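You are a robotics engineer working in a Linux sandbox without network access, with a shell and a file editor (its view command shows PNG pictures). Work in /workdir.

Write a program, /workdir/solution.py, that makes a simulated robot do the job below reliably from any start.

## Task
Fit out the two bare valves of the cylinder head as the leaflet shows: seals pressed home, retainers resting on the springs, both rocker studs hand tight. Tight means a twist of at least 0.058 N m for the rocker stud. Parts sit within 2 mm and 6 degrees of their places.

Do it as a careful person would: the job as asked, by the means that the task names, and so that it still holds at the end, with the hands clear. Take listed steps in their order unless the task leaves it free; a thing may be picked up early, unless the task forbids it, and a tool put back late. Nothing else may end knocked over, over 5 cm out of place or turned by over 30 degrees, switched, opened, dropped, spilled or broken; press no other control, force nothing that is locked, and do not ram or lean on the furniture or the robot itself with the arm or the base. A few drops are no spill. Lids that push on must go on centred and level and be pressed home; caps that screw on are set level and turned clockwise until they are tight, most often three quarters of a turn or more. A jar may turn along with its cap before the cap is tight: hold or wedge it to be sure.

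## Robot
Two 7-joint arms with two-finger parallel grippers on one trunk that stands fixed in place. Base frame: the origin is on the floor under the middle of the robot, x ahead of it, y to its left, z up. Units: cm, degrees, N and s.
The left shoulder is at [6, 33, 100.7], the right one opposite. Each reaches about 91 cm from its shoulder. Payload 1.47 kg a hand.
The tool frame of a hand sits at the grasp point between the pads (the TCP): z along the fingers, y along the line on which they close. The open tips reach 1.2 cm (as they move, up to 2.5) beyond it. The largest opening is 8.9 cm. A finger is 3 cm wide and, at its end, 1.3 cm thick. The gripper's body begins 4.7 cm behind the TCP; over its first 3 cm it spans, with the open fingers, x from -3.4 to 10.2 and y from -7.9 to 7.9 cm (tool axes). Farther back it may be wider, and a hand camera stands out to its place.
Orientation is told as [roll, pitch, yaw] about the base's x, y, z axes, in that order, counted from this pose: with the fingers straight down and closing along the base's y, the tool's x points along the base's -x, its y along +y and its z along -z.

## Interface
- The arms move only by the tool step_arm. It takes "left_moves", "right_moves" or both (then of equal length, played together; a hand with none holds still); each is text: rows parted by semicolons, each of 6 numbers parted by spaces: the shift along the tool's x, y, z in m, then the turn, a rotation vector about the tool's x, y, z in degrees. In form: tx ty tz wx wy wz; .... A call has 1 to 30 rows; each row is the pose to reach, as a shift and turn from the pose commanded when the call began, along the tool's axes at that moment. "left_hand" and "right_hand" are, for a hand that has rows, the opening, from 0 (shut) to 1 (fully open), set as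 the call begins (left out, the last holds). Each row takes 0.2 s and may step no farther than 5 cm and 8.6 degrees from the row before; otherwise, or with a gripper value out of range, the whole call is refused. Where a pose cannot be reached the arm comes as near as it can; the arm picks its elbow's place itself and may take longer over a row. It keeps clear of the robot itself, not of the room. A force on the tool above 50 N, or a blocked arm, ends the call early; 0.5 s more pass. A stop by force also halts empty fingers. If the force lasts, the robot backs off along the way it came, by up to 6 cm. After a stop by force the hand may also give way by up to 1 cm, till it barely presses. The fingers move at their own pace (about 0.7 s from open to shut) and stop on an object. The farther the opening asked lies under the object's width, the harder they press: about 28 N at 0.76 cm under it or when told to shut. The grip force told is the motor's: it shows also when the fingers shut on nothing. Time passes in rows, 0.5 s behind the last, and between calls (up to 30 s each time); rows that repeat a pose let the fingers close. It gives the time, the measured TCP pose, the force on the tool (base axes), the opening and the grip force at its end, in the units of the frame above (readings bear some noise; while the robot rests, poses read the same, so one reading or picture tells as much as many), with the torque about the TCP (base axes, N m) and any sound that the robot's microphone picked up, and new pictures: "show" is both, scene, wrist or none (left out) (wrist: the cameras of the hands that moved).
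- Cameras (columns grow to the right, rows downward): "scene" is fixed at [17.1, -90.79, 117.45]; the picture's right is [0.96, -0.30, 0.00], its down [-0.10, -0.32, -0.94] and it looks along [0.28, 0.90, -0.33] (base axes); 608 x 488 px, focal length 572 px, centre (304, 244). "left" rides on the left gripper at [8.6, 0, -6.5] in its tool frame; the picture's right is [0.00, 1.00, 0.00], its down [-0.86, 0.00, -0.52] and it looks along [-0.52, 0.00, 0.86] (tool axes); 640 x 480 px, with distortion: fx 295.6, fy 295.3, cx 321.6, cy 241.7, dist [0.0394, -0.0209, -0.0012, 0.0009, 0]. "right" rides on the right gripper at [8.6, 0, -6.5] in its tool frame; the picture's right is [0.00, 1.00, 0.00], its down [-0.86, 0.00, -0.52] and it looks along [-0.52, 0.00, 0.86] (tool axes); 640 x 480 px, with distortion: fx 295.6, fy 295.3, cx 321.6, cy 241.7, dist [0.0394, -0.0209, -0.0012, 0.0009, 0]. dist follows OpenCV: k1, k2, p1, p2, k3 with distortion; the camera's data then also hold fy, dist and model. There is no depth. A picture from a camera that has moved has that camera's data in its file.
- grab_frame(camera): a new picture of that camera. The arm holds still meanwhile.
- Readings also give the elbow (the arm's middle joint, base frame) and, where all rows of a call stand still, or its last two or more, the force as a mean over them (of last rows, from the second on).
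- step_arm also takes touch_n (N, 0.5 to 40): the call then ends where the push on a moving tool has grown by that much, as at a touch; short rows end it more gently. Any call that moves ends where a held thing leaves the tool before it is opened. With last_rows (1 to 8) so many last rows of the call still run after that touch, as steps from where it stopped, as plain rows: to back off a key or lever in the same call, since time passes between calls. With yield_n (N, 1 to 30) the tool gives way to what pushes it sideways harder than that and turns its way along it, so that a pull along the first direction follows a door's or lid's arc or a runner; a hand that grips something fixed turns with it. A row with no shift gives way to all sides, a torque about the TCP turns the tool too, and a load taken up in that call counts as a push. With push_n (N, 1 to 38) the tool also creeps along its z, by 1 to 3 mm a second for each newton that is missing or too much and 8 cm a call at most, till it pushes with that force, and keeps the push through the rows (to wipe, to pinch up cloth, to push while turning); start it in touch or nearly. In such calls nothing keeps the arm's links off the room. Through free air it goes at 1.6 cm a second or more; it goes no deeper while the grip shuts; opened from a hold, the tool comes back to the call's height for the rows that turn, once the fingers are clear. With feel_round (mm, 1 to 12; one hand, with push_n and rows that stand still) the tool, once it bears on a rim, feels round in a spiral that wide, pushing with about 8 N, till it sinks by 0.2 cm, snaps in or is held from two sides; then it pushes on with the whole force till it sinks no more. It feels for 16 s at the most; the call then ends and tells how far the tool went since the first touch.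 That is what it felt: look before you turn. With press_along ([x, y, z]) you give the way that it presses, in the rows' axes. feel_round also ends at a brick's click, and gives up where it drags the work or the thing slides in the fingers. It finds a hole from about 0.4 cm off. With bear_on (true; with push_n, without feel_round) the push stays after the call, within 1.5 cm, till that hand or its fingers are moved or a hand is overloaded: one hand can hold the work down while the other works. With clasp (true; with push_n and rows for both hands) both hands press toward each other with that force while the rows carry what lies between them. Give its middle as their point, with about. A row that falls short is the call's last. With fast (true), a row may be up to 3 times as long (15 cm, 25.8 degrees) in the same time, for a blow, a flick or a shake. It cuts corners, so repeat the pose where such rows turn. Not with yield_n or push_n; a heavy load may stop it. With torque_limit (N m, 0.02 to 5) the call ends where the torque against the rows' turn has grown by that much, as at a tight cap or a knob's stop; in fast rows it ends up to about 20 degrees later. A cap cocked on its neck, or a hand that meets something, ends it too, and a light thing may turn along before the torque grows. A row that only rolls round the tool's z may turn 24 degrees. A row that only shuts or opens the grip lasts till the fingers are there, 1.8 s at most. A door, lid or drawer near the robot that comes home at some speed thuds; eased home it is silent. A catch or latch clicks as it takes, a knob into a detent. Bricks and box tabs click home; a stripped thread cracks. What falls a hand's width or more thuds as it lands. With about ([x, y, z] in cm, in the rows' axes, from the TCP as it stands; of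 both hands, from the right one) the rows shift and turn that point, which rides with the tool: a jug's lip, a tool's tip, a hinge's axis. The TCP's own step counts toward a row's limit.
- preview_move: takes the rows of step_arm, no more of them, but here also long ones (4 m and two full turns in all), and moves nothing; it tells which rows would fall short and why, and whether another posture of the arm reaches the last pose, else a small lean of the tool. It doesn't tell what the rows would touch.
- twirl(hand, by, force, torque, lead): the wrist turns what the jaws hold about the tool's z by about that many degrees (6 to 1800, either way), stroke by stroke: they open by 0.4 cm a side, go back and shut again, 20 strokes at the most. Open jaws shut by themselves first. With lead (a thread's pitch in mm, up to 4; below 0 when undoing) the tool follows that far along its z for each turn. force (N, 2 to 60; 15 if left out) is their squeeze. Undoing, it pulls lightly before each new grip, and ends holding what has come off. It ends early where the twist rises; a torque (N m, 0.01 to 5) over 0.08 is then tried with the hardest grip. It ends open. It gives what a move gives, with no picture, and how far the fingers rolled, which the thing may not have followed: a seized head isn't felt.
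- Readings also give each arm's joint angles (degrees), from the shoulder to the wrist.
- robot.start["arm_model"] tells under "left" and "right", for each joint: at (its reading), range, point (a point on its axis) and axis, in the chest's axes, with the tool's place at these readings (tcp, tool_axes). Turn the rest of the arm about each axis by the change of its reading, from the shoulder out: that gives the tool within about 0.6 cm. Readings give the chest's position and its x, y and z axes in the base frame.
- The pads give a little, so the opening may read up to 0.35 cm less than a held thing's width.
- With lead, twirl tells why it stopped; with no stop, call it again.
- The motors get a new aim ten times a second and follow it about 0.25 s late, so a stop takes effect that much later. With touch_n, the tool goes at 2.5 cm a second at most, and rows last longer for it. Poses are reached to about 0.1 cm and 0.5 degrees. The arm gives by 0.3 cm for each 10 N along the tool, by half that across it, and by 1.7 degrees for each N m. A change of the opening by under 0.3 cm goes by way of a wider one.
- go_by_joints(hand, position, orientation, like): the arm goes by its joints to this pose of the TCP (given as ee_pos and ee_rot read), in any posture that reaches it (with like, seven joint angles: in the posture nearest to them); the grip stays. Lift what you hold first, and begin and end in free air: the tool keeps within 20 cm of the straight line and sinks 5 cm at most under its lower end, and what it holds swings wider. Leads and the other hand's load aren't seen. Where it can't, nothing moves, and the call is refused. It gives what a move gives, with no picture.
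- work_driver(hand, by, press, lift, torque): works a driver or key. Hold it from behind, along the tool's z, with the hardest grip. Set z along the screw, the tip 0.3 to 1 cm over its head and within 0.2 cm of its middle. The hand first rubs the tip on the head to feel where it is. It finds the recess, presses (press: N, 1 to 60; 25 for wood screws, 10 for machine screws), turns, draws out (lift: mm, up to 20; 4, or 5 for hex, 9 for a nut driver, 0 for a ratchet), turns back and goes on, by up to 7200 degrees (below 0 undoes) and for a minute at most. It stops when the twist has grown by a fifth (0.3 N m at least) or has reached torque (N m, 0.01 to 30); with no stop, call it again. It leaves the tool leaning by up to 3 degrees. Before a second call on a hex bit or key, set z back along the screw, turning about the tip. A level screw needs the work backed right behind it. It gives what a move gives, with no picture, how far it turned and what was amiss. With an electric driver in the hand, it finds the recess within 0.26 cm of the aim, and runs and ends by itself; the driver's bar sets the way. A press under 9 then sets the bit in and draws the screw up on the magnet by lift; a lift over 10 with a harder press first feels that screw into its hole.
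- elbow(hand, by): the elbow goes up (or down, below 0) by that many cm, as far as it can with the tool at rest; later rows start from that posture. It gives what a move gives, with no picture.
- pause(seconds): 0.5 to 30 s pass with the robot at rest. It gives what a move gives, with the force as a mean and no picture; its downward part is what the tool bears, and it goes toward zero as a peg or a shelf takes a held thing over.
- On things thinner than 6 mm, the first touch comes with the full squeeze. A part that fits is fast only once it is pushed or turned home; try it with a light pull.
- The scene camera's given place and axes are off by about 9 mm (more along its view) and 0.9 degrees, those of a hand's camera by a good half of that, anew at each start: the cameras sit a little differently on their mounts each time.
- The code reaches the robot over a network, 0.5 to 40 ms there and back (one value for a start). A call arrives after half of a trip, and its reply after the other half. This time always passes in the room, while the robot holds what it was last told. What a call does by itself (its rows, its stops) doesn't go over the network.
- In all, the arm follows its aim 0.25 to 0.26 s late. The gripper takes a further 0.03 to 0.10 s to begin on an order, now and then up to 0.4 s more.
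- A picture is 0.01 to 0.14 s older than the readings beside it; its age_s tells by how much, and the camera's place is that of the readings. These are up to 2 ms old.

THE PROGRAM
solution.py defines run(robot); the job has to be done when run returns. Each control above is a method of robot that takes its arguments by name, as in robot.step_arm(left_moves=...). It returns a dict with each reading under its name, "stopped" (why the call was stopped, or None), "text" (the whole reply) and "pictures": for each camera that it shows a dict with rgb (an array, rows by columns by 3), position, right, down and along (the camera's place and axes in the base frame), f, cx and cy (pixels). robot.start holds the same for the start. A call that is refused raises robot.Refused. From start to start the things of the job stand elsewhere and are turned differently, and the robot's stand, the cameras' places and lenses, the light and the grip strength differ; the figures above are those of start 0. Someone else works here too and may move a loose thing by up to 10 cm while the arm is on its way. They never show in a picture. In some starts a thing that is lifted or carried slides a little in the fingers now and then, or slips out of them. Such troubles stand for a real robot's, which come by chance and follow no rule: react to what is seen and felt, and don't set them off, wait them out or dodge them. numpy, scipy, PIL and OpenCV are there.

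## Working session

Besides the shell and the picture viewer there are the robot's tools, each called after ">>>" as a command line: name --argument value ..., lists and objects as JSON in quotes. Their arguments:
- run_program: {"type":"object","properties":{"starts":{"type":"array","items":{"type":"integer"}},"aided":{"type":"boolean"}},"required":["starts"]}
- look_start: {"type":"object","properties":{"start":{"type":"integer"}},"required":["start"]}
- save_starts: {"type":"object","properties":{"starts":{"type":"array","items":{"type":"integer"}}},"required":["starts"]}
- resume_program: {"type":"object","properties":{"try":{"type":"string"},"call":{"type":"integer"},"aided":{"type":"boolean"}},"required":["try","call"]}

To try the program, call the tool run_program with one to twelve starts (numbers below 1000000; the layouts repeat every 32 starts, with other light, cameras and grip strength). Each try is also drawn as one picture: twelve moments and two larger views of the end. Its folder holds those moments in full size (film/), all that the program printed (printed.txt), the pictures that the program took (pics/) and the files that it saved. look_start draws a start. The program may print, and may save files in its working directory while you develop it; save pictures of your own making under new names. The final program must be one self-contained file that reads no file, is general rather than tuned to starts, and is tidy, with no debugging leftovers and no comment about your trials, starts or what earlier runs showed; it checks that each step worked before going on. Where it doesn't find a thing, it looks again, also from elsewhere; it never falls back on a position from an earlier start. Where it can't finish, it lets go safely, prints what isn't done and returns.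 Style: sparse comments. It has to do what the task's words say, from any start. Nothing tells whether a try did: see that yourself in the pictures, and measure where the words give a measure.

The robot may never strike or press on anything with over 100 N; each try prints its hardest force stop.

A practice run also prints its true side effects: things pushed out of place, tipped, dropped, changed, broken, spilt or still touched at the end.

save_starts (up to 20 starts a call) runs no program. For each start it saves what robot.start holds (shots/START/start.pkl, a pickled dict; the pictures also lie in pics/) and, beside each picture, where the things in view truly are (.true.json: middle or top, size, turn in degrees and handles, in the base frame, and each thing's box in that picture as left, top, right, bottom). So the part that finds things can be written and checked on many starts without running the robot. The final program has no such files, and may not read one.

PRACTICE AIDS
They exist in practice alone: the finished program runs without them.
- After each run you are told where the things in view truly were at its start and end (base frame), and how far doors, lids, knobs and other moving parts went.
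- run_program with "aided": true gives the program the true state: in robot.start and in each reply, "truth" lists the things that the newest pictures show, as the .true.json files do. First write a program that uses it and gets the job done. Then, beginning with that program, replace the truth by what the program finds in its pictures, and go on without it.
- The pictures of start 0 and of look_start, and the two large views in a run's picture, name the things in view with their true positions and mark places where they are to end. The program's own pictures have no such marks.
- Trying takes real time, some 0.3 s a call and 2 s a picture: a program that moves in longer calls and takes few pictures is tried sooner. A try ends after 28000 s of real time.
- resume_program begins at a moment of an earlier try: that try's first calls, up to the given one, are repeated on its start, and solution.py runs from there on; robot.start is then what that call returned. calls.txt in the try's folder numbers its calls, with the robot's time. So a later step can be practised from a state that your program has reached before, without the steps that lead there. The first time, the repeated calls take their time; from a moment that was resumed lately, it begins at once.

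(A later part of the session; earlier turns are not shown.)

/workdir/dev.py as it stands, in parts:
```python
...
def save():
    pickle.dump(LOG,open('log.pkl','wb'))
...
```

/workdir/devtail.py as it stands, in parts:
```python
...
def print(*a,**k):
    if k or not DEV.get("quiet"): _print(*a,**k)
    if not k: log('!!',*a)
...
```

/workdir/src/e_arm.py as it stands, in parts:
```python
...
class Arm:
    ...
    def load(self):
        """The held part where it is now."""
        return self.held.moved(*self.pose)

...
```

>>> run_program --starts '[320,321,322,323,324,325,326,327,328,329]'

```text
start 320: the program ran to its end; ended at 769 s after 393 calls; force stops 0; side effects: none; picture: runs/036_start320/film.png
truly, at the start (base frame, cm): brass spring seat middle [33.5, 7.2, 76.0], turned 90.0 degrees; black valve spring middle [28.2, 10.6, 75.5], turned -177.0 degrees; silver spring retainer middle [33.5, -18.9, 75.8], turned 90.0 degrees; brass spring seat middle [33.5, 2.6, 76.0], turned 90.0 degrees; black valve spring middle [25.8, -37.6, 75.5], turned -132.0 degrees; silver spring retainer middle [33.0, -25.2, 75.4], turned 93.0 degrees; red spring shim middle [33.5, 12.0, 75.7], turned 90.0 degrees; black guide plate middle [34.3, -36.4, 76.4], turned -95.0 degrees; blue stem seal middle [37.7, 2.0, 73.7], turned -147.0 degrees; rocker stud middle [24.4, 0.4, 75.9], turned 8.0 degrees; blue stem seal middle [29.1, -5.1, 73.7], turned 124.0 degrees; rocker stud middle [25.8, -10.2, 73.8], turned 89.0 degrees; valve gear leaflet middle [78.5, -13.2, 98.3], turned -90.0 degrees; green stem seal box middle [52.5, 37.5, 73.9], turned -95.0 degrees; white mailer right inner wall middle [37.5, 41.6, 73.1], turned to -0.0 degrees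 (shut 90.0, open 0.0); white mailer right wall top middle [37.5, 45.0, 73.1], turned to -0.0 degrees (shut 90.0, open 0.0)
truly, at the end (base frame, cm): black valve spring middle [50.5, -10.8, 86.9], turned 172.0 degrees; silver spring retainer middle [50.5, -10.7, 89.4], turned 132.0 degrees; black valve spring middle [50.4, -5.9, 87.1], turned -112.0 degrees; silver spring retainer middle [50.4, -5.9, 89.5], turned 72.0 degrees; black guide plate middle [56.2, -8.3, 87.0], turned -90.0 degrees; blue stem seal middle [50.5, -10.8, 86.0], turned 73.0 degrees; rocker stud middle [55.1, -6.0, 88.2], turned -19.0 degrees; rocker stud middle [55.1, -10.8, 88.2], turned 26.0 degrees; black cover nut middle [47.5, -73.4, 82.7], turned -90.0 degrees; gold pump cover middle [47.5, -77.9, 81.4], turned -90.0 degrees; yellow nut driver middle [54.5, -62.0, 80.4], turned -90.0 degrees; black cover nut middle [45.8, -82.3, 82.7], turned -90.0 degrees; black cover nut middle [49.3, -82.3, 82.7], turned -90.0 degrees; blue gear housing middle [47.5, -77.9, 79.2], turned -90.0 degrees; white mailer left outer wall middle [37.5, 71.5, 73.1], turned to -0.0 degrees (shut 90.0, open 0.0); white mailer middle [37.5, 60.0, 73.1], turned -90.0 degrees
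truly, parts that move: white mailer right inner wall turns from 90 (shut) to 0 (open) degrees: -0 at the start, -0 to -0 on the way, -0 at the end; white mailer right wall top turns from 90 (shut) to 0 (open) degrees: -0 at the start, -0 to -0 on the way, -0 at the end; white mailer left outer wall turns from 90 (shut) to 0 (open) degrees: -0 at the start, -0 to -0 on the way, -0 at the end; white mailer left back ear turns from 90 (shut) to 0 (open) degrees: 0 at the start, 0 to 0 on the way, 0 at the end; white mailer left front ear turns from 90 (shut) to 0 (open) degrees: -0 at the start, -0 to -0 on the way, -0 at the end; white mailer left wall top turns from 90 (shut) to 0 (open) degrees: -0 at the start, -0 to -0 on the way, -0 at the end; white mailer right outer wall turns from 90 (shut) to 0 (open) degrees: -0 at the start, -0 to -0 on the way, -0 at the end
done: fit the shim
done: fit the guide plate
done: fit the left seat
done: fit the right seat
done: fit the left stud
done: fit the right stud
done: screw in the left stud
done: screw in the right stud
the left stud holds a twist of 0.20 N m
done: tighten the left stud
the right stud holds a twist of 0.14 N m
done: tighten the right stud
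done: fit the left seal
done: fit the right seal
done: fit the left spring
done: fit the right spring
done: fit the left retainer
done: fit the right retainer

start 321: the program ran to its end; ended at 1293 s after 503 calls; force stops 0; side effects: none; picture: runs/036_start321/film.png
truly, at the start (base frame, cm): brass spring seat middle [33.5, 27.2, 76.0], turned 90.0 degrees; black valve spring middle [24.8, -6.5, 75.5], turned -36.0 degrees; silver spring retainer middle [33.5, 1.1, 75.8], turned 90.0 degrees; brass spring seat middle [33.5, 22.6, 76.0], turned 90.0 degrees; black valve spring middle [40.6, 33.7, 75.5], turned 78.0 degrees; silver spring retainer middle [33.6, -9.9, 75.1], turned 99.0 degrees; red spring shim middle [33.5, 32.0, 75.7], turned 90.0 degrees; black guide plate middle [34.3, -17.2, 76.4], turned -90.0 degrees; blue stem seal middle [39.0, -1.9, 73.7], turned 42.0 degrees; rocker stud middle [37.4, 17.6, 75.9], turned -65.0 degrees; blue stem seal middle [26.8, -13.8, 73.7], turned -54.0 degrees; rocker stud middle [39.2, -17.3, 75.9], turned 2.0 degrees; white mailer right inner wall middle [37.5, 61.6, 73.1], turned to -0.0 degrees (shut 90.0, open 0.0); white mailer right wall top middle [37.5, 65.0, 73.1], turned to -0.0 degrees (shut 90.0, open 0.0); green stem seal box middle [52.5, 57.5, 73.9], turned -95.0 degrees; white mailer right outer wall middle [37.5, 68.5, 73.1], turned to -0.0 degrees (shut 90.0, open 0.0)
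truly, at the end (base frame, cm): brass spring seat middle [50.5, 9.2, 84.6], turned 10.0 degrees; black valve spring middle [50.5, 9.2, 86.9], turned -47.0 degrees; silver spring retainer middle [50.5, 14.1, 89.5], turned 80.0 degrees; brass spring seat middle [50.5, 14.0, 84.7], turned 107.0 degrees; black valve spring middle [50.5, 14.1, 87.1], turned -78.0 degrees; silver spring retainer middle [50.5, 9.2, 89.4], turned -87.0 degrees; red spring shim middle [50.5, 13.9, 84.3], turned 95.0 degrees; black guide plate middle [56.3, 11.6, 87.0], turned -90.0 degrees; blue stem seal middle [50.5, 14.0, 86.0], turned 113.0 degrees; rocker stud middle [55.1, 14.0, 88.2], turned 29.0 degrees; blue stem seal middle [50.5, 9.2, 86.0], turned 8.0 degrees; rocker stud middle [55.1, 9.2, 88.2], turned 1.0 degrees; black cover nut middle [45.7, -62.3, 82.7], turned -90.0 degrees; black cover nut middle [49.2, -62.3, 82.7], turned -90.0 degrees; gold pump cover middle [47.5, -58.0, 81.4], turned -90.0 degrees; black cover nut middle [47.5, -53.4, 82.7], turned -90.0 degrees
truly, parts that move: white mailer right inner wall turns from 90 (shut) to 0 (open) degrees: -0 at the start, -0 to -0 on the way, -0 at the end; white mailer right wall top turns from 90 (shut) to 0 (open) degrees: -0 at the start, -0 to -0 on the way, -0 at the end; white mailer right outer wall turns from 90 (shut) to 0 (open) degrees: -0 at the start, -0 to -0 on the way, -0 at the end; white mailer right back ear turns from 90 (shut) to 0 (open) degrees: 0 at the start, 0 to 0 on the way, 0 at the end; white mailer right front ear turns from 90 (shut) to 0 (open) degrees: -0 at the start, -0 to -0 on the way, -0 at the end
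done: fit the shim
done: fit the guide plate
done: fit the left seat
done: fit the right seat
done: fit the left stud
done: fit the right stud
done: screw in the left stud
done: screw in the right stud
the left stud holds a twist of 0.11 N m
done: tighten the left stud
the right stud holds a twist of 0.18 N m
done: tighten the right stud
done: fit the left seal
done: fit the right seal
done: fit the left spring
done: fit the right spring
done: fit the left retainer
the retainer slipped from the fingers
the fingers missed the retainer
done: fit the right retainer

start 322: the program ran to its end; ended at 807 s after 391 calls; force stops 0; side effects: none; picture: runs/036_start322/film.png
truly, at the start (base frame, cm): brass spring seat middle [43.5, 17.2, 76.0], turned 90.0 degrees; black valve spring middle [49.0, -1.8, 75.5], turned 161.0 degrees; silver spring retainer middle [43.5, -8.9, 75.8], turned 90.0 degrees; brass spring seat middle [43.4, 9.4, 75.3], turned 95.0 degrees; black valve spring middle [34.1, -17.7, 75.5], turned -18.0 degrees; silver spring retainer middle [43.5, -13.5, 75.8], turned 90.0 degrees; red spring shim middle [43.5, 22.0, 75.7], turned 90.0 degrees; black guide plate middle [44.7, -25.9, 76.4], turned -87.0 degrees; blue stem seal middle [38.1, 1.8, 73.7], turned -135.0 degrees; rocker stud middle [48.0, 6.2, 75.9], turned 91.0 degrees; blue stem seal middle [50.4, 11.4, 73.7], turned -55.0 degrees; rocker stud middle [50.7, -9.9, 75.9], turned 136.0 degrees; white mailer right inner wall middle [47.5, 51.6, 73.1], turned to -0.0 degrees (shut 90.0, open 0.0)
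truly, at the end (base frame, cm): brass spring seat middle [60.4, -0.8, 84.6], turned 60.0 degrees; black valve spring middle [60.5, -0.7, 86.9], turned -149.0 degrees; silver spring retainer middle [60.4, 4.0, 89.5], turned 80.0 degrees; brass spring seat middle [60.5, 4.0, 84.7], turned 83.0 degrees; black valve spring middle [60.5, 4.0, 87.1], turned 53.0 degrees; silver spring retainer middle [60.5, -0.6, 89.4], turned 150.0 degrees; black guide plate middle [66.3, 1.6, 87.0], turned -90.0 degrees; blue stem seal middle [60.5, 4.0, 86.0], turned -175.0 degrees; rocker stud middle [65.1, 4.0, 88.2], turned 165.0 degrees; blue stem seal middle [60.5, -0.8, 86.0], turned 16.0 degrees; rocker stud middle [65.1, -0.8, 88.2], turned -156.0 degrees; black cover nut middle [55.8, -72.3, 82.7], turned -90.0 degrees; black cover nut middle [57.5, -63.4, 82.7], turned -90.0 degrees; gold pump cover middle [57.5, -67.9, 81.4], turned -90.0 degrees; black cover nut middle [59.3, -72.3, 82.7], turned -90.0 degrees; blue gear housing middle [57.5, -67.9, 79.2], turned -90.0 degrees
truly, parts that move: white mailer right inner wall turns from 90 (shut) to 0 (open) degrees: -0 at the start, -0 to -0 on the way, -0 at the end; white mailer front wall turns from 90 (shut) to 0 (open) degrees: 0 at the start, 0 to 0 on the way, 0 at the end; white mailer right front ear turns from 90 (shut) to 0 (open) degrees: -0 at the start, -0 to -0 on the way, -0 at the end; white mailer right outer wall turns from 90 (shut) to 0 (open) degrees: -0 at the start, -0 to -0 on the way, -0 at the end
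done: fit the shim
done: fit the guide plate
done: fit the left seat
done: fit the right seat
done: fit the left stud
done: fit the right stud
done: screw in the left stud
done: screw in the right stud
the left stud holds a twist of 0.15 N m
done: tighten the left stud
the right stud holds a twist of 0.17 N m
done: tighten the right stud
the left arm fell short
done: fit the left seal
done: fit the right seal
done: fit the left spring
done: fit the right spring
done: fit the left retainer
done: fit the right retainer

start 323: the program ran to its end; ended at 1114 s after 506 calls; force stops 0; side effects: none; picture: runs/036_start323/film.png
truly, at the start (base frame, cm): brass spring seat middle [43.5, 22.2, 76.0], turned 90.0 degrees; black valve spring middle [39.6, 32.8, 75.5], turned 160.0 degrees; silver spring retainer middle [43.5, -3.9, 75.8], turned 90.0 degrees; brass spring seat middle [43.5, 17.6, 76.0], turned 90.0 degrees; black valve spring middle [36.7, 19.1, 75.5], turned -174.0 degrees; silver spring retainer middle [43.5, -8.5, 75.8], turned 90.0 degrees; red spring shim middle [43.5, 27.0, 75.7], turned 90.0 degrees; black guide plate middle [44.3, -22.2, 76.4], turned -90.0 degrees; blue stem seal middle [35.5, 4.5, 73.7], turned 23.0 degrees; rocker stud middle [35.9, 10.7, 73.8], turned 101.0 degrees; blue stem seal middle [34.6, 28.6, 73.7], turned 107.0 degrees; rocker stud middle [50.1, -26.0, 75.9], turned -16.0 degrees; white mailer right inner wall middle [47.5, 56.6, 73.1], turned to -0.0 degrees (shut 90.0, open 0.0); white mailer right wall top middle [47.5, 60.0, 73.1], turned to -0.0 degrees (shut 90.0, open 0.0); green stem seal box middle [62.5, 52.5, 73.9], turned -95.0 degrees
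truly, at the end (base frame, cm): brass spring seat middle [60.5, 4.2, 84.6], turned 64.0 degrees; black valve spring middle [60.5, 4.3, 86.9], turned -116.0 degrees; silver spring retainer middle [60.4, 9.1, 89.5], turned 121.0 degrees; brass spring seat middle [60.5, 9.0, 84.7], turned 61.0 degrees; black valve spring middle [60.4, 9.0, 87.1], turned -153.0 degrees; silver spring retainer middle [60.5, 4.3, 89.4], turned 118.0 degrees; black guide plate middle [66.2, 6.6, 87.0], turned -90.0 degrees; blue stem seal middle [60.5, 9.0, 86.0], turned 103.0 degrees; rocker stud middle [65.1, 4.2, 88.2], turned 155.0 degrees; blue stem seal middle [60.5, 4.2, 86.0], turned 139.0 degrees; rocker stud middle [65.1, 9.0, 88.2], turned 28.0 degrees; black cover nut middle [55.8, -67.3, 82.7], turned -90.0 degrees; white mailer right front ear middle [39.3, 64.8, 73.1], turned to -0.0 degrees (shut 90.0, open 0.0); black cover nut middle [59.3, -67.3, 82.7], turned -90.0 degrees; black cover nut middle [57.5, -58.4, 82.7], turned -90.0 degrees; gold pump cover middle [57.5, -62.9, 81.4], turned -90.0 degrees
truly, parts that move: white mailer right inner wall turns from 90 (shut) to 0 (open) degrees: -0 at the start, -0 to -0 on the way, -0 at the end; white mailer right wall top turns from 90 (shut) to 0 (open) degrees: -0 at the start, -0 to -0 on the way, -0 at the end; white mailer right front ear turns from 90 (shut) to 0 (open) degrees: -0 at the start, -0 to -0 on the way, -0 at the end; white mailer right outer wall turns from 90 (shut) to 0 (open) degrees: -0 at the start, -0 to -0 on the way, -0 at the end; white mailer front wall turns from 90 (shut) to 0 (open) degrees: 0 at the start, 0 to 0 on the way, 0 at the end
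done: fit the shim
done: fit the guide plate
done: fit the left seat
done: fit the right seat
done: fit the left stud
the stud slipped from the fingers
done: fit the right stud
done: screw in the left stud
done: screw in the right stud
the left stud holds a twist of 0.15 N m
done: tighten the left stud
the right stud holds a twist of 0.18 N m
done: tighten the right stud
the left arm fell short
done: fit the left seal
done: fit the right seal
done: fit the left spring
done: fit the right spring
the retainer slipped from the fingers
done: fit the left retainer
done: fit the right retainer

start 324: the program ran to its end; ended at 842 s after 410 calls; force stops 0; side effects: none; picture: runs/036_start324/film.png
truly, at the start (base frame, cm): brass spring seat middle [48.5, 17.2, 76.0], turned 90.0 degrees; black valve spring middle [39.2, 4.7, 75.5], turned 106.0 degrees; silver spring retainer middle [48.2, -6.9, 75.1], turned 86.0 degrees; brass spring seat middle [47.5, 6.2, 75.3], turned 99.0 degrees; black valve spring middle [54.1, -12.7, 75.5], turned -99.0 degrees; silver spring retainer middle [48.5, -13.5, 75.8], turned 90.0 degrees; red spring shim middle [48.5, 22.0, 75.7], turned 90.0 degrees; black guide plate middle [49.3, -28.0, 76.4], turned -87.0 degrees; blue stem seal middle [43.8, -14.8, 73.7], turned 165.0 degrees; rocker stud middle [44.0, -21.3, 75.9], turned -56.0 degrees; blue stem seal middle [42.5, 12.9, 73.7], turned -162.0 degrees; rocker stud middle [56.4, -33.1, 75.9], turned -166.0 degrees
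truly, at the end (base frame, cm): brass spring seat middle [65.5, 3.9, 84.7], turned 60.0 degrees; black valve spring middle [65.5, -0.8, 86.9], turned 98.0 degrees; silver spring retainer middle [65.5, -0.9, 89.4], turned 116.0 degrees; brass spring seat middle [65.5, -0.8, 84.6], turned 18.0 degrees; black valve spring middle [65.5, 3.9, 87.1], turned -49.0 degrees; silver spring retainer middle [65.6, 3.9, 89.5], turned 149.0 degrees; black guide plate middle [71.2, 1.6, 87.0], turned -91.0 degrees; blue stem seal middle [65.5, -0.8, 86.0], turned -156.0 degrees; rocker stud middle [70.1, -0.8, 88.2], turned -35.0 degrees; blue stem seal middle [65.5, 4.0, 86.0], turned 149.0 degrees; rocker stud middle [70.1, 4.0, 88.2], turned -121.0 degrees; white mailer front wall middle [44.2, 70.0, 73.1], turned to 0.0 degrees (shut 90.0, open 0.0); white mailer right front ear middle [44.3, 59.7, 73.1], turned to -0.0 degrees (shut 90.0, open 0.0); white mailer middle [52.5, 70.0, 73.1], turned -90.0 degrees; white mailer left front ear middle [44.3, 80.3, 73.1], turned to -0.0 degrees (shut 90.0, open 0.0); white mailer right outer wall middle [52.5, 58.5, 73.1], turned to -0.0 degrees (shut 90.0, open 0.0)
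truly, parts that move: white mailer front wall turns from 90 (shut) to 0 (open) degrees: 0 at the start, 0 to 0 on the way, 0 at the end; white mailer right front ear turns from 90 (shut) to 0 (open) degrees: -0 at the start, -0 to -0 on the way, -0 at the end; white mailer left front ear turns from 90 (shut) to 0 (open) degrees: -0 at the start, -0 to -0 on the way, -0 at the end; white mailer right inner wall turns from 90 (shut) to 0 (open) degrees: -0 at the start, -0 to -0 on the way, -0 at the end; white mailer right wall top turns from 90 (shut) to 0 (open) degrees: -0 at the start, -0 to -0 on the way, -0 at the end; white mailer right outer wall turns from 90 (shut) to 0 (open) degrees: -0 at the start, -0 to -0 on the way, -0 at the end
done: fit the shim
done: fit the guide plate
done: fit the left seat
done: fit the right seat
done: fit the left stud
done: fit the right stud
done: screw in the left stud
done: screw in the right stud
the left stud holds a twist of 0.18 N m
done: tighten the left stud
the right stud holds a twist of 0.17 N m
done: tighten the right stud
done: fit the left seal
done: fit the right seal
done: fit the left spring
done: fit the right spring
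done: fit the left retainer
done: fit the right retainer

start 325: the program ran to its end; ended at 958 s after 434 calls; force stops 0; side effects: none; picture: runs/036_start325/film.png
truly, at the start (base frame, cm): brass spring seat middle [43.5, 27.2, 76.0], turned 90.0 degrees; black valve spring middle [50.3, 33.1, 75.5], turned -59.0 degrees; silver spring retainer middle [43.5, 1.1, 75.8], turned 90.0 degrees; brass spring seat middle [42.7, 20.5, 75.6], turned 85.0 degrees; black valve spring middle [35.4, -9.4, 74.5], turned 93.0 degrees; silver spring retainer middle [43.5, -3.5, 75.8], turned 90.0 degrees; red spring shim middle [43.5, 32.0, 75.7], turned 90.0 degrees; black guide plate middle [44.7, -16.3, 76.4], turned -91.0 degrees; blue stem seal middle [51.4, 6.6, 73.7], turned -85.0 degrees; rocker stud middle [35.0, -1.8, 75.9], turned -3.0 degrees; blue stem seal middle [37.3, 5.9, 73.7], turned -103.0 degrees; rocker stud middle [36.0, -18.0, 75.9], turned -62.0 degrees
truly, at the end (base frame, cm): brass spring seat middle [60.6, 9.2, 84.6], turned 60.0 degrees; black valve spring middle [60.6, 14.0, 87.1], turned 153.0 degrees; silver spring retainer middle [60.6, 9.2, 89.4], turned 118.0 degrees; brass spring seat middle [60.5, 14.0, 84.7], turned 146.0 degrees; black valve spring middle [60.6, 9.2, 86.9], turned 75.0 degrees; silver spring retainer middle [60.6, 14.0, 89.5], turned 120.0 degrees; black guide plate middle [66.2, 11.6, 87.0], turned -91.0 degrees; blue stem seal middle [60.5, 9.2, 86.0], turned -31.0 degrees; rocker stud middle [65.1, 14.0, 88.2], turned 117.0 degrees; blue stem seal middle [60.5, 14.0, 86.0], turned -137.0 degrees; rocker stud middle [65.1, 9.2, 88.2], turned 55.0 degrees; black cover nut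 middle [55.8, -62.3, 82.7], turned -90.0 degrees; black cover nut middle [59.3, -62.3, 82.7], turned -90.0 degrees; white mailer right front ear middle [39.3, 69.8, 73.1], turned to -0.0 degrees (shut 90.0, open 0.0); gold pump cover middle [57.5, -57.9, 81.4], turned -90.0 degrees; black cover nut middle [57.5, -53.4, 82.7], turned -90.0 degrees
truly, parts that move: white mailer right front ear turns from 90 (shut) to 0 (open) degrees: -0 at the start, -0 to -0 on the way, -0 at the end; white mailer right outer wall turns from 90 (shut) to 0 (open) degrees: -0 at the start, -0 to -0 on the way, -0 at the end; white mailer right wall top turns from 90 (shut) to 0 (open) degrees: -0 at the start, -0 to -0 on the way, -0 at the end; white mailer right inner wall turns from 90 (shut) to 0 (open) degrees: -0 at the start, -0 to -0 on the way, -0 at the end
done: fit the shim
done: fit the guide plate
done: fit the left seat
done: fit the right seat
done: fit the left stud
done: fit the right stud
done: screw in the left stud
done: screw in the right stud
the left stud holds a twist of 0.22 N m
done: tighten the left stud
the right stud holds a twist of 0.14 N m
done: tighten the right stud
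the fingers missed the seal
done: fit the left seal
done: fit the right seal
done: fit the left spring
done: fit the right spring
done: fit the left retainer
done: fit the right retainer

start 326: the program ran to its end; ended at 850 s after 259 calls; force stops 0; side effects: head seat on the floor; picture: runs/036_start326/film.png
truly, at the start (base frame, cm): brass spring seat middle [48.5, 7.2, 76.0], turned 90.0 degrees; black valve spring middle [42.3, 1.7, 75.5], turned -80.0 degrees; silver spring retainer middle [48.3, -16.3, 75.2], turned 92.0 degrees; brass spring seat middle [48.5, 2.6, 76.0], turned 90.0 degrees; black valve spring middle [53.2, -24.1, 75.5], turned 10.0 degrees; silver spring retainer middle [48.3, -29.5, 75.1], turned 96.0 degrees; red spring shim middle [48.5, 12.0, 75.7], turned 90.0 degrees; black guide plate middle [49.5, -38.1, 76.4], turned -92.0 degrees; blue stem seal middle [56.2, 1.0, 73.7], turned 44.0 degrees; rocker stud middle [43.6, -24.1, 75.9], turned 17.0 degrees; blue stem seal middle [40.7, -6.5, 73.7], turned -157.0 degrees; rocker stud middle [43.4, -38.8, 75.9], turned -24.0 degrees
truly, at the end (base frame, cm): brass spring seat middle [46.6, -25.0, 0.4], turned -142.0 degrees; black valve spring middle [42.3, 1.7, 75.5], turned -80.0 degrees; silver spring retainer middle [48.3, -16.3, 75.2], turned 92.0 degrees; brass spring seat middle [65.5, -6.1, 84.7], turned 88.0 degrees; black valve spring middle [53.2, -24.1, 75.5], turned 10.0 degrees; silver spring retainer middle [48.3, -29.5, 75.1], turned 96.0 degrees; black guide plate middle [71.2, -8.3, 87.0], turned -89.0 degrees; blue stem seal middle [56.2, 1.0, 73.7], turned 44.0 degrees; rocker stud middle [43.6, -24.1, 75.9], turned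 17.0 degrees; blue stem seal middle [40.7, -6.5, 73.7], turned -157.0 degrees; rocker stud middle [43.4, -38.8, 75.9], turned -24.0 degrees; white mailer left front ear middle [44.3, 70.3, 73.1], turned to -0.0 degrees (shut 90.0, open 0.0); white mailer front wall middle [44.2, 60.0, 73.1], turned to 0.0 degrees (shut 90.0, open 0.0); black cover nut middle [62.5, -73.4, 82.7], turned -90.0 degrees; black cover nut middle [60.8, -82.3, 82.7], turned -90.0 degrees; white mailer left outer wall middle [52.5, 71.5, 73.1], turned to -0.0 degrees (shut 90.0, open 0.0)
truly, parts that move: white mailer left front ear turns from 90 (shut) to 0 (open) degrees: -0 at the start, -0 to -0 on the way, -0 at the end; white mailer front wall turns from 90 (shut) to 0 (open) degrees: 0 at the start, 0 to 0 on the way, 0 at the end; white mailer left outer wall turns from 90 (shut) to 0 (open) degrees: -0 at the start, -0 to -0 on the way, -0 at the end; white mailer right inner wall turns from 90 (shut) to 0 (open) degrees: -0 at the start, -0 to -0 on the way, -0 at the end; white mailer right wall top turns from 90 (shut) to 0 (open) degrees: -0 at the start, -0 to -0 on the way, -0 at the end; white mailer right outer wall turns from 90 (shut) to 0 (open) degrees: -0 at the start, -0 to -0 on the way, -0 at the end; white mailer right front ear turns from 90 (shut) to 0 (open) degrees: -0 at the start, -0 to -0 on the way, -0 at the end
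done: fit the shim
done: fit the guide plate
done: fit the left seat
the seat slipped from the fingers
no seat is in sight
no seat is in sight
the fingers missed the seat
no seat is in sight
no seat is in sight
no seat is in sight
the fingers missed the seat
no seat is in sight
not done: fit the right seat, fit the left stud, fit the right stud, screw in the left stud, screw in the right stud, tighten the left stud, tighten the right stud, fit the left seal, fit the right seal, fit the left spring, fit the right spring, fit the left retainer, fit the right retainer

start 327: the program ran to its end; ended at 738 s after 384 calls; force stops 0; side effects: none; picture: runs/036_start327/film.png
truly, at the start (base frame, cm): brass spring seat middle [38.5, 27.2, 76.0], turned 90.0 degrees; black valve spring middle [31.6, 38.0, 75.5], turned 153.0 degrees; silver spring retainer middle [38.5, 1.1, 75.8], turned 90.0 degrees; brass spring seat middle [38.5, 22.6, 76.0], turned 90.0 degrees; black valve spring middle [44.1, 10.4, 75.5], turned 72.0 degrees; silver spring retainer middle [38.5, -3.5, 75.8], turned 90.0 degrees; red spring shim middle [38.5, 32.0, 75.7], turned 90.0 degrees; black guide plate middle [39.3, -17.2, 76.4], turned -90.0 degrees; blue stem seal middle [35.8, 16.1, 75.3], turned 125.0 degrees; rocker stud middle [35.4, -25.6, 75.9], turned 90.0 degrees; blue stem seal middle [32.2, 12.2, 73.7], turned -81.0 degrees; rocker stud middle [33.4, -5.2, 75.9], turned -78.0 degrees; valve gear leaflet middle [82.6, 5.7, 98.3], turned -90.0 degrees
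truly, at the end (base frame, cm): brass spring seat middle [55.5, 9.2, 84.6], turned 63.0 degrees; black valve spring middle [55.5, 13.9, 87.1], turned 102.0 degrees; silver spring retainer middle [55.5, 9.3, 89.4], turned 118.0 degrees; brass spring seat middle [55.5, 13.9, 84.7], turned 61.0 degrees; black valve spring middle [55.5, 9.3, 86.9], turned 123.0 degrees; silver spring retainer middle [55.5, 13.9, 89.5], turned 119.0 degrees; black guide plate middle [61.2, 11.5, 87.0], turned -91.0 degrees; blue stem seal middle [55.5, 9.2, 86.0], turned -147.0 degrees; rocker stud middle [60.1, 9.2, 88.2], turned -153.0 degrees; blue stem seal middle [55.5, 14.0, 86.0], turned -150.0 degrees; rocker stud middle [60.1, 14.0, 88.2], turned 45.0 degrees; black cover nut middle [50.7, -62.3, 82.7], turned -90.0 degrees; black cover nut middle [54.2, -62.3, 82.7], turned -90.0 degrees; gold pump cover middle [52.5, -58.0, 81.4], turned -90.0 degrees; black cover nut middle [52.5, -53.4, 82.7], turned -90.0 degrees; blue gear housing middle [52.5, -58.0, 79.2], turned -90.0 degrees
truly, parts that move: white mailer right front ear turns from 90 (shut) to 0 (open) degrees: -0 at the start, -0 to -0 on the way, -0 at the end; white mailer right outer wall turns from 90 (shut) to 0 (open) degrees: -0 at the start, -0 to -0 on the way, -0 at the end; white mailer right wall top turns from 90 (shut) to 0 (open) degrees: -0 at the start, -0 to -0 on the way, -0 at the end; white mailer right inner wall turns from 90 (shut) to 0 (open) degrees: -0 at the start, -0 to -0 on the way, -0 at the end
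done: fit the shim
done: fit the guide plate
done: fit the left seat
done: fit the right seat
done: fit the left stud
done: fit the right stud
done: screw in the left stud
done: screw in the right stud
the left stud holds a twist of 0.19 N m
done: tighten the left stud
the right stud holds a twist of 0.12 N m
done: tighten the right stud
done: fit the left seal
done: fit the right seal
done: fit the left spring
done: fit the right spring
done: fit the left retainer
done: fit the right retainer

start 328: the program ran to its end; ended at 845 s after 390 calls; force stops 0; side effects: none; picture: runs/036_start328/film.png
truly, at the start (base frame, cm): brass spring seat middle [38.5, 17.2, 76.0], turned 90.0 degrees; black valve spring middle [32.6, -29.1, 75.5], turned 99.0 degrees; silver spring retainer middle [38.5, -8.9, 75.8], turned 90.0 degrees; brass spring seat middle [38.5, 12.6, 76.0], turned 90.0 degrees; black valve spring middle [44.0, -3.0, 74.5], turned 89.0 degrees; silver spring retainer middle [38.0, -18.0, 75.1], turned 87.0 degrees; red spring shim middle [38.5, 22.0, 75.7], turned 90.0 degrees; black guide plate middle [39.3, -28.0, 76.4], turned -90.0 degrees; blue stem seal middle [33.7, -1.5, 73.7], turned 163.0 degrees; rocker stud middle [37.9, -36.0, 75.9], turned 67.0 degrees; blue stem seal middle [31.0, -16.3, 73.7], turned 156.0 degrees; rocker stud middle [44.9, 7.2, 75.9], turned 171.0 degrees
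truly, at the end (base frame, cm): brass spring seat middle [55.5, -0.7, 84.6], turned 49.0 degrees; black valve spring middle [55.5, 4.0, 87.1], turned 71.0 degrees; silver spring retainer middle [55.6, -0.7, 89.4], turned 130.0 degrees; brass spring seat middle [55.5, 4.0, 84.7], turned 72.0 degrees; black valve spring middle [55.5, -0.8, 86.9], turned -77.0 degrees; silver spring retainer middle [55.5, 4.0, 89.5], turned 86.0 degrees; black guide plate middle [61.2, 1.6, 87.0], turned -89.0 degrees; blue stem seal middle [55.5, -0.8, 86.0], turned -155.0 degrees; rocker stud middle [60.1, 4.0, 88.2], turned 162.0 degrees; blue stem seal middle [55.5, 4.0, 86.0], turned 74.0 degrees; rocker stud middle [60.1, -0.8, 88.2], turned -77.0 degrees; black cover nut middle [50.8, -72.3, 82.7], turned -90.0 degrees; black cover nut middle [52.5, -63.4, 82.7], turned -90.0 degrees; gold pump cover middle [52.5, -67.9, 81.4], turned -90.0 degrees; black cover nut middle [54.3, -72.3, 82.7], turned -90.0 degrees; blue gear housing middle [52.5, -67.9, 79.2], turned -90.0 degrees
truly, parts that move: white mailer front wall turns from 90 (shut) to 0 (open) degrees: 0 at the start, 0 to 0 on the way, 0 at the end; white mailer right front ear turns from 90 (shut) to 0 (open) degrees: -0 at the start, -0 to -0 on the way, -0 at the end; white mailer right outer wall turns from 90 (shut) to 0 (open) degrees: -0 at the start, -0 to -0 on the way, -0 at the end; white mailer right wall top turns from 90 (shut) to 0 (open) degrees: -0 at the start, -0 to -0 on the way, -0 at the end; white mailer back wall turns from 90 (shut) to 0 (open) degrees: -0 at the start, -0 to -0 on the way, -0 at the end
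done: fit the shim
done: fit the guide plate
done: fit the left seat
done: fit the right seat
done: fit the left stud
done: fit the right stud
done: screw in the left stud
done: screw in the right stud
the left stud holds a twist of 0.17 N m
done: tighten the left stud
the right stud holds a twist of 0.21 N m
done: tighten the right stud
the right arm fell short
done: fit the left seal
done: fit the right seal
done: fit the left spring
done: fit the right spring
done: fit the left retainer
done: fit the right retainer

start 329: the program ran to its end; ended at 825 s after 395 calls; force stops 0; side effects: none; picture: runs/036_start329/film.png
truly, at the start (base frame, cm): brass spring seat middle [38.5, 12.2, 76.0], turned 90.0 degrees; black valve spring middle [47.6, 20.6, 75.5], turned -80.0 degrees; silver spring retainer middle [38.6, -12.2, 75.4], turned 96.0 degrees; brass spring seat middle [38.5, 7.6, 76.0], turned 90.0 degrees; black valve spring middle [44.3, -0.4, 74.6], turned -93.0 degrees; silver spring retainer middle [38.5, -18.5, 75.8], turned 90.0 degrees; red spring shim middle [38.5, 17.0, 75.7], turned 90.0 degrees; black guide plate middle [39.3, -32.2, 76.4], turned -90.0 degrees; blue stem seal middle [34.0, 6.1, 73.7], turned 80.0 degrees; rocker stud middle [33.8, -19.1, 75.9], turned -34.0 degrees; blue stem seal middle [34.3, -0.1, 73.7], turned -162.0 degrees; rocker stud middle [33.8, -12.9, 75.9], turned 159.0 degrees
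truly, at the end (base frame, cm): brass spring seat middle [55.5, -5.8, 84.6], turned 119.0 degrees; black valve spring middle [55.5, -1.0, 87.1], turned 126.0 degrees; silver spring retainer middle [55.5, -5.7, 89.4], turned 74.0 degrees; black valve spring middle [55.5, -5.7, 86.9], turned 156.0 degrees; silver spring retainer middle [55.6, -1.0, 89.5], turned 169.0 degrees; black guide plate middle [61.2, -3.4, 87.0], turned -90.0 degrees; blue stem seal middle [55.5, -5.8, 86.0], turned 118.0 degrees; rocker stud middle [60.1, -1.0, 88.2], turned 26.0 degrees; blue stem seal middle [55.5, -1.0, 86.0], turned 157.0 degrees; rocker stud middle [60.1, -5.8, 88.2], turned -140.0 degrees; gold pump cover middle [52.5, -72.9, 81.4], turned -90.0 degrees; blue gear housing middle [52.5, -72.9, 79.2], turned -90.0 degrees; white mailer front wall middle [34.2, 65.0, 73.1], turned to 0.0 degrees (shut 90.0, open 0.0); white mailer middle [42.5, 65.0, 73.1], turned -90.0 degrees; white mailer left front ear middle [34.3, 75.3, 73.1], turned to -0.0 degrees (shut 90.0, open 0.0); white mailer left outer wall middle [42.5, 76.5, 73.1], turned to -0.0 degrees (shut 90.0, open 0.0)
truly, parts that move: white mailer front wall turns from 90 (shut) to 0 (open) degrees: 0 at the start, 0 to 0 on the way, 0 at the end; white mailer left front ear turns from 90 (shut) to 0 (open) degrees: -0 at the start, -0 to -0 on the way, -0 at the end; white mailer left outer wall turns from 90 (shut) to 0 (open) degrees: -0 at the start, -0 to -0 on the way, -0 at the end; white mailer right inner wall turns from 90 (shut) to 0 (open) degrees: -0 at the start, -0 to -0 on the way, -0 at the end; white mailer right wall top turns from 90 (shut) to 0 (open) degrees: -0 at the start, -0 to -0 on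 the way, -0 at the end; white mailer right outer wall turns from 90 (shut) to 0 (open) degrees: -0 at the start, -0 to -0 on the way, -0 at the end; white mailer right front ear turns from 90 (shut) to 0 (open) degrees: -0 at the start, -0 to -0 on the way, -0 at the end
done: fit the shim
done: fit the guide plate
done: fit the left seat
done: fit the right seat
done: fit the left stud
done: fit the right stud
done: screw in the left stud
done: screw in the right stud
the left stud holds a twist of 0.22 N m
done: tighten the left stud
the right stud holds a twist of 0.20 N m
done: tighten the right stud
done: fit the left seal
done: fit the right seal
done: fit the left spring
the right spring is not in its place
done: fit the right spring
done: fit the left retainer
done: fit the right retainer
```

```bash
cd /workdir; cp solution.py bak/solution_036.py; ls runs/036_start322 runs/036_start322/film; ls runs/036_start322/pics | tail -5; grep -n "RETAINER =\|SPRING =\|SEAT =\|SHIM =\|SEAL =\|STUD =" -A3 src/c_shape.py
```

```text
runs/036_start322:
calls.txt
film
film.png
pics
printed.txt
solution.py

runs/036_start322/film:
00_0s.png
01_30s.png
02_84s.png
03_121s.png
04_153s.png
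05_191s.png
06_264s.png
07_328s.png
08_409s.png
09_547s.png
10_676s.png
11_807s.png
420_right.png
427_right.json
427_right.png
433_right.json
433_right.png
162:SHIM = Round("shim", "red", 0.95, [(0.72, 1.63, 0, 0.13)], [0.07], drop=0.8)
163:SEAT = Round("seat", "brass", 0.75, [(0.71, 1.64, 0, 0.14), (0.71, 1.01, 0.14, 0.78)], [0.6, 0.07], drop=0.2)
164:SEAL = Round("seal", "blue", 0.45, [(0.68, 0.87, 0, 1.1), (0.43, 0.65, 1.1, 1.48)], [0.65], plain=0.3)
165:SPRING = Round("spring", "black", 0.5, [(1.13, 1.55, 0, 5.08)], [4.3, 3.2])
166:RETAINER = Round("retainer", "pale", 0.33, [(0.58, 0.92, 0, 0.47), (0.69, 1.51, 0.47, 0.95)], [0.7], drop=0.3)
167:STUD = Round("stud", "steel", 0.5, [(0, 0.43, 0, 1.5), (0, 0.92, 1.5, 2.28), (0, 0.43, 2.28, 5.85)], [5.0, 4.0, 2.0])
168-PLATE = Plate()
169-
170-
```

View /workdir/runs/036_start322/film.png

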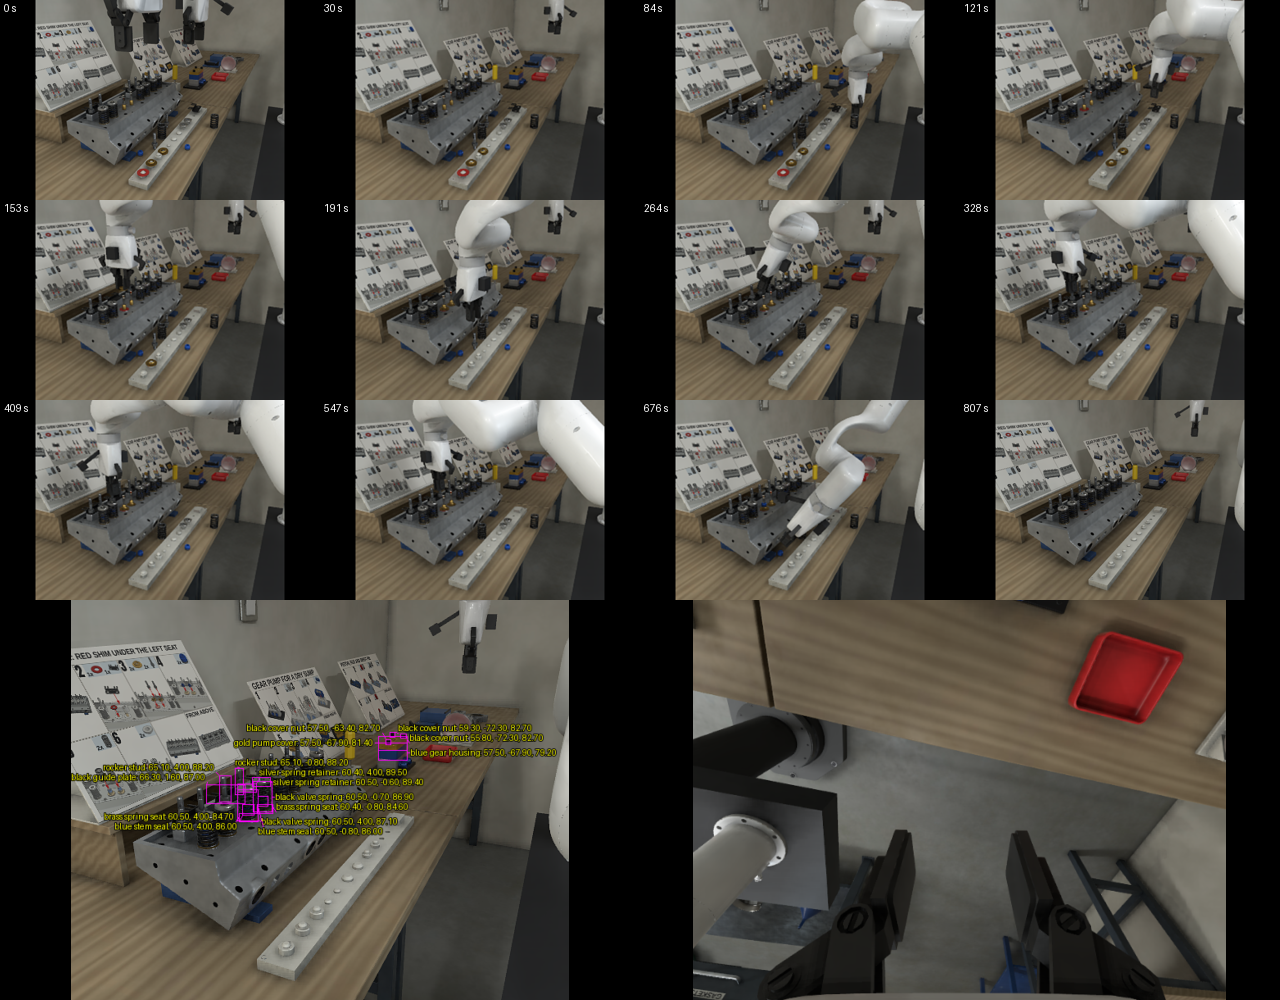

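```bash
cd /workdir; cut -c1-230 runs/036_start326/calls.txt | sed -n '1,3p;84,112p'; ls runs/036_start326/pics | grep png | tr '\n' ' ' | cut -c1-1500
```

```text
1 11.0 s step_arm
2 12.4 s elbow
3 13.9 s elbow
84 185.3 s step_arm
85 186.2 s step_arm
86 187.1 s step_arm
87 188.7 s step_arm
88 192.0 s step_arm
89 193.8 s step_arm
90 195.6 s step_arm
91 197.9 s step_arm
92 201.8 s step_arm
93 204.1 s step_arm
94 205.9 s step_arm
95 208.3 s step_arm
96 209.1 s elbow
97 209.9 s elbow
98 213.2 s step_arm
99 215.1 s step_arm
100 217.1 s step_arm
101 221.0 s step_arm
102 223.3 s step_arm
103 225.1 s step_arm
104 255.8 s step_arm
105 259.1 s step_arm
106 259.9 s elbow
107 261.4 s step_arm
108 263.3 s step_arm
109 264.2 s elbow
110 266.3 s step_arm
111 270.1 s step_arm
112 272.3 s step_arm
000_left.png 000_right.png 000_scene.png 005_right.png 007_right.png 008_right.png 009_right.png 011_right.png 012_right.png 017_left.png 019_left.png 020_left.png 021_left.png 024_left.png 025_left.png 042_right.png 050_right.png 059_right.png 062_right.png 071_right.png 081_right.png 083_right.png 093_right.png 100_right.png 103_right.png 111_right.png 112_right.png 113_right.png 115_right.png 116_right.png 117_right.png 122_left.png 123_left.png 124_left.png 125_left.png 127_left.png 128_left.png 133_left.png 134_left.png 136_left.png 137_left.png 139_left.png 140_left.png 144_right.png 145_right.png 146_right.png 148_right.png 149_right.png 150_right.png 154_right.png 155_right.png 156_right.png 157_right.png 158_right.png 159_right.png 164_left.png 165_left.png 166_left.png 167_left.png 168_left.png 169_left.png 172_left.png 180_left.png 181_left.png 182_left.png 184_left.png 186_left.png 188_left.png 191_right.png 192_right.png 193_right.png 195_right.png 196_right.png 197_right.png 201_right.png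 202_right.png 203_right.png 204_right.png 205_right.png 206_right.png 209_left.png 212_left.png 213_left.png 214_left.png 215_left.png 216_left.png 220_left.png 221_left.png 222_left.png 223_left.png 224_left.png 226_left.png 229_right.png 231_right.png 232_right.png 233_right.png 234_right.png 235_right.png 239_right.png 240_right.png 241_right.png 242_right.png 243_right.png 244_right.png 246_left.png 248_left.png 249_left.png 250_left.png 252_left.png 253_left.png 257_left.p
```

View /workdir/runs/036_start326/film.png

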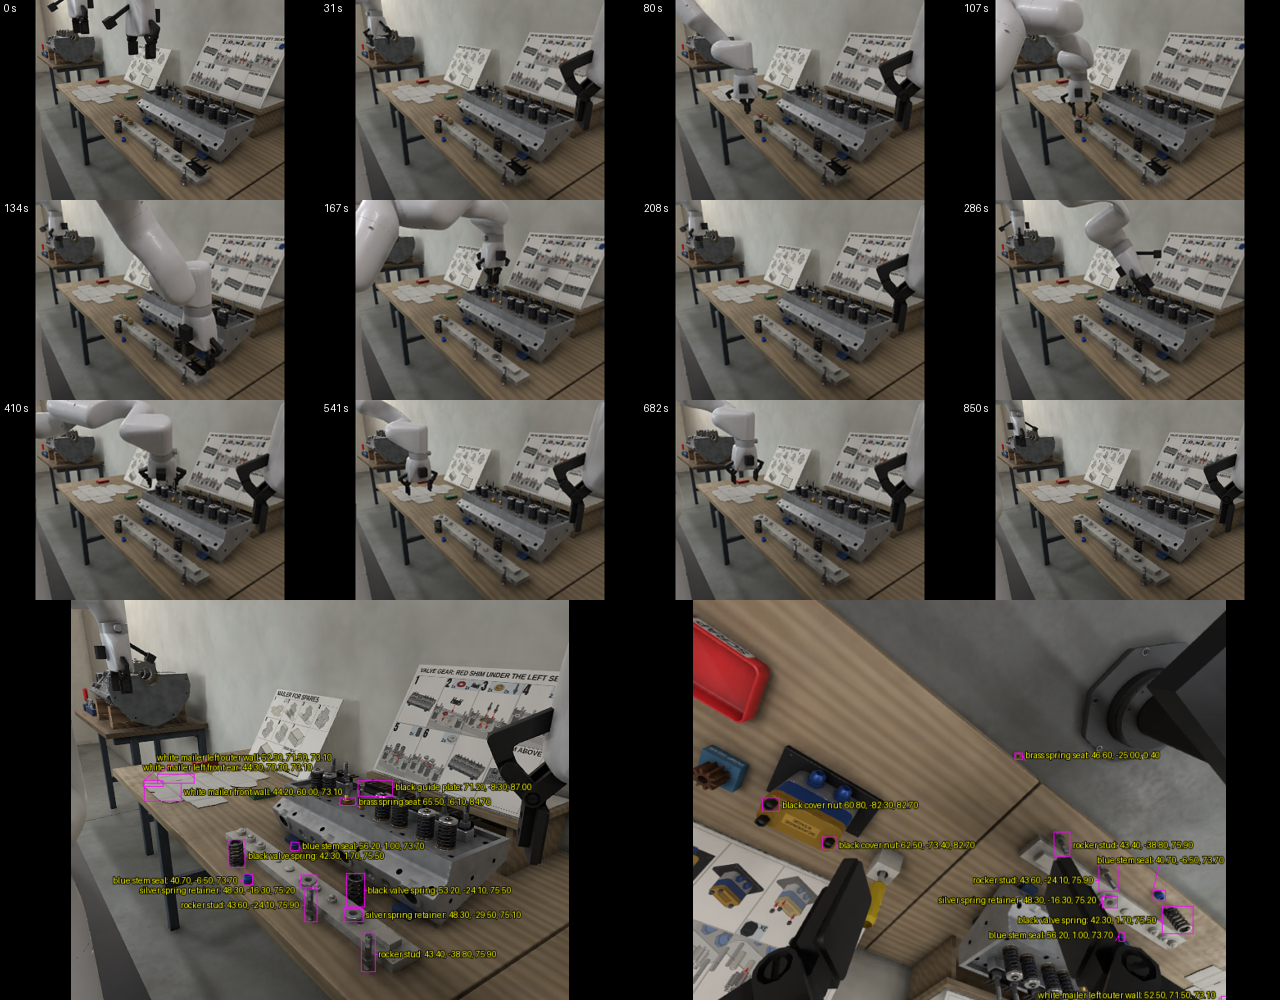

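```bash
cd /workdir; python3 - <<'E'
import json,glob
from PIL import Image,ImageDraw
d='runs/036_start326/pics/'
fs=['071_right','081_right','083_right','093_right','100_right','103_right']
im=Image.new('RGB',(1440,720))
for k,f in enumerate(fs):
    p=Image.open(d+f+'.png').resize((480,360));ImageDraw.Draw(p).text((5,5),f,fill='yellow');im.paste(p,(k%3*480,k//3*360))
    j=json.load(open(d+f+'.json'));print(f,{k:v for k,v in j.items() if k in('position','along','t')})
im.save('/tmp/v.png')
E
sed -n '60,84p' runs/036_start326/calls.txt | tr '\n' ';'; sed -n 274,326p src/g_job.py
```

```text
071_right {'position': [79.36, -8.32, 97.73], 'along': [-0.4234, -0.0058, -0.9059]}
081_right {'position': [79.14, -8.54, 102.58], 'along': [-0.4178, -0.0101, -0.9085]}
083_right {'position': [48.58, 11.51, 91.2], 'along': [0.0009, -0.5204, -0.854]}
093_right {'position': [65.57, 2.53, 99.82], 'along': [-0.003, -0.5167, -0.8562]}
100_right {'position': [65.68, 2.91, 101.71], 'along': [-0.0098, -0.523, -0.8523]}
103_right {'position': [53.16, 14.24, 91.09], 'along': [-0.2561, -0.4537, -0.8535]}
60 148.5 s step_arm;61 149.4 s step_arm;62 150.3 s step_arm;63 151.5 s step_arm;64 154.3 s preview_move;65 157.7 s step_arm;66 160.7 s step_arm;67 162.1 s step_arm;68 162.8 s step_arm;69 163.5 s step_arm;70 164.4 s step_arm;71 165.5 s step_arm;72 167.3 s step_arm;73 168.2 s step_arm;74 169.6 s step_arm;75 170.4 s step_arm;76 172.8 s step_arm;77 174.3 s step_arm;78 175.2 s step_arm;79 176.1 s step_arm;80 177.4 s step_arm;81 178.6 s preview_move;82 180.8 s step_arm;83 183.8 s step_arm;84 185.3 s step_arm;            (pick, carry.pick.empty), (pick, carry.pick.laden), (place, carry.place.laden))]
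        first = arm.over(arm.pose, before, self.others()) + [pick, after]
        if arm.reaches(first + arm.over(after, above, self.others(part), carry.part.within(*pick)) + [place]):
            return True
        arm.barred.append(place if arm.reaches(first) else pick)
        return False

    def pick(self, part, carry):
        arm, grip, access = carry.arm, carry.grip, carry.pick
        position, axes = grip.pose(carry.part, access.spin)
        seen = self.sharpen(part, self.travel(arm, (position + access.empty[-1], axes), gap=access.gap, look=True))
        self.loose[self.loose.index(part)], self.fresh = seen, False
        taken = carry.part.within(part.position, part.axes).moved(seen.position, seen.axes)
        position, axes = hand_pose(carry.part.within(position, axes), axes, taken)
        way = [(position + offset, axes) for offset in access.empty[:0:-1]]
        arm.go(*way[1:], (position + access.empty[1] * min(1, 1.2 / norm(access.empty[1])), axes), touch_n=3)
        if not arm.stopped:
            flat = part.shape.height < 1 and hand_room(position, axes, grip.width, (), False).min() < 0.1
            arm.settle(position - 0.4 * flat * Z, axes)
        log('pick off', np.round(arm.position - position, 2), bool(arm.stopped))  #DEV
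        if norm(arm.position - position) > 0.55:
            arm.go(*[pose for pose in way[::-1] if pose[0][2] > arm.position[2]], touch_n=6)
            arm.barred.append((position, axes))
            raise Lost(f"the fingers met something on their way to the {part.shape.name}")
        arm.step([arm.pose], gap=0)
        log('grip %.2f/%.2f' % (arm.gap, grip.width), arm.reply[arm.side + '_finger_force'], arm.reply[arm.side + '_force'])  #DEV
        if not -0.45 < arm.gap - grip.width < 0.5:
            arm.step([arm.pose], gap=access.gap)
            arm.go(*way[::-1], touch_n=6)
            self.missed.append(part)
            raise Lost(f"the fingers missed the {part.shape.name}")
        arm.held = arm.taken = taken.within(*arm.pose)
        arm.held.position[1] -= arm.held.middle[1]
        arm.width, arm.grip = arm.gap, grip
        self.loose.remove(seen)
        way = [(position + offset, axes) for offset in access.laden[1:]]
        try:
            arm.go(*way, pace=2)
        except Lost:
            arm.go(*[pose for pose in way if pose[0][2] > arm.position[2]], touch_n=6)
            raise

    def release(self, arm, gap):
        arm.held = None
        arm.step([arm.pose], gap=gap)

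    def put_down(self, arm, target, place):
        """Lowers the held part onto the table; one that is to tip over is let go just above it."""
        rest = target.part
        position, axes = hand_pose(arm.held, arm.grip.pose(rest, place.spin)[1], rest)
        self.travel(arm, (position + (target.drop + 2) * Z, axes))
        doubt = target.kind == UNKNOWN
        if not doubt:
```

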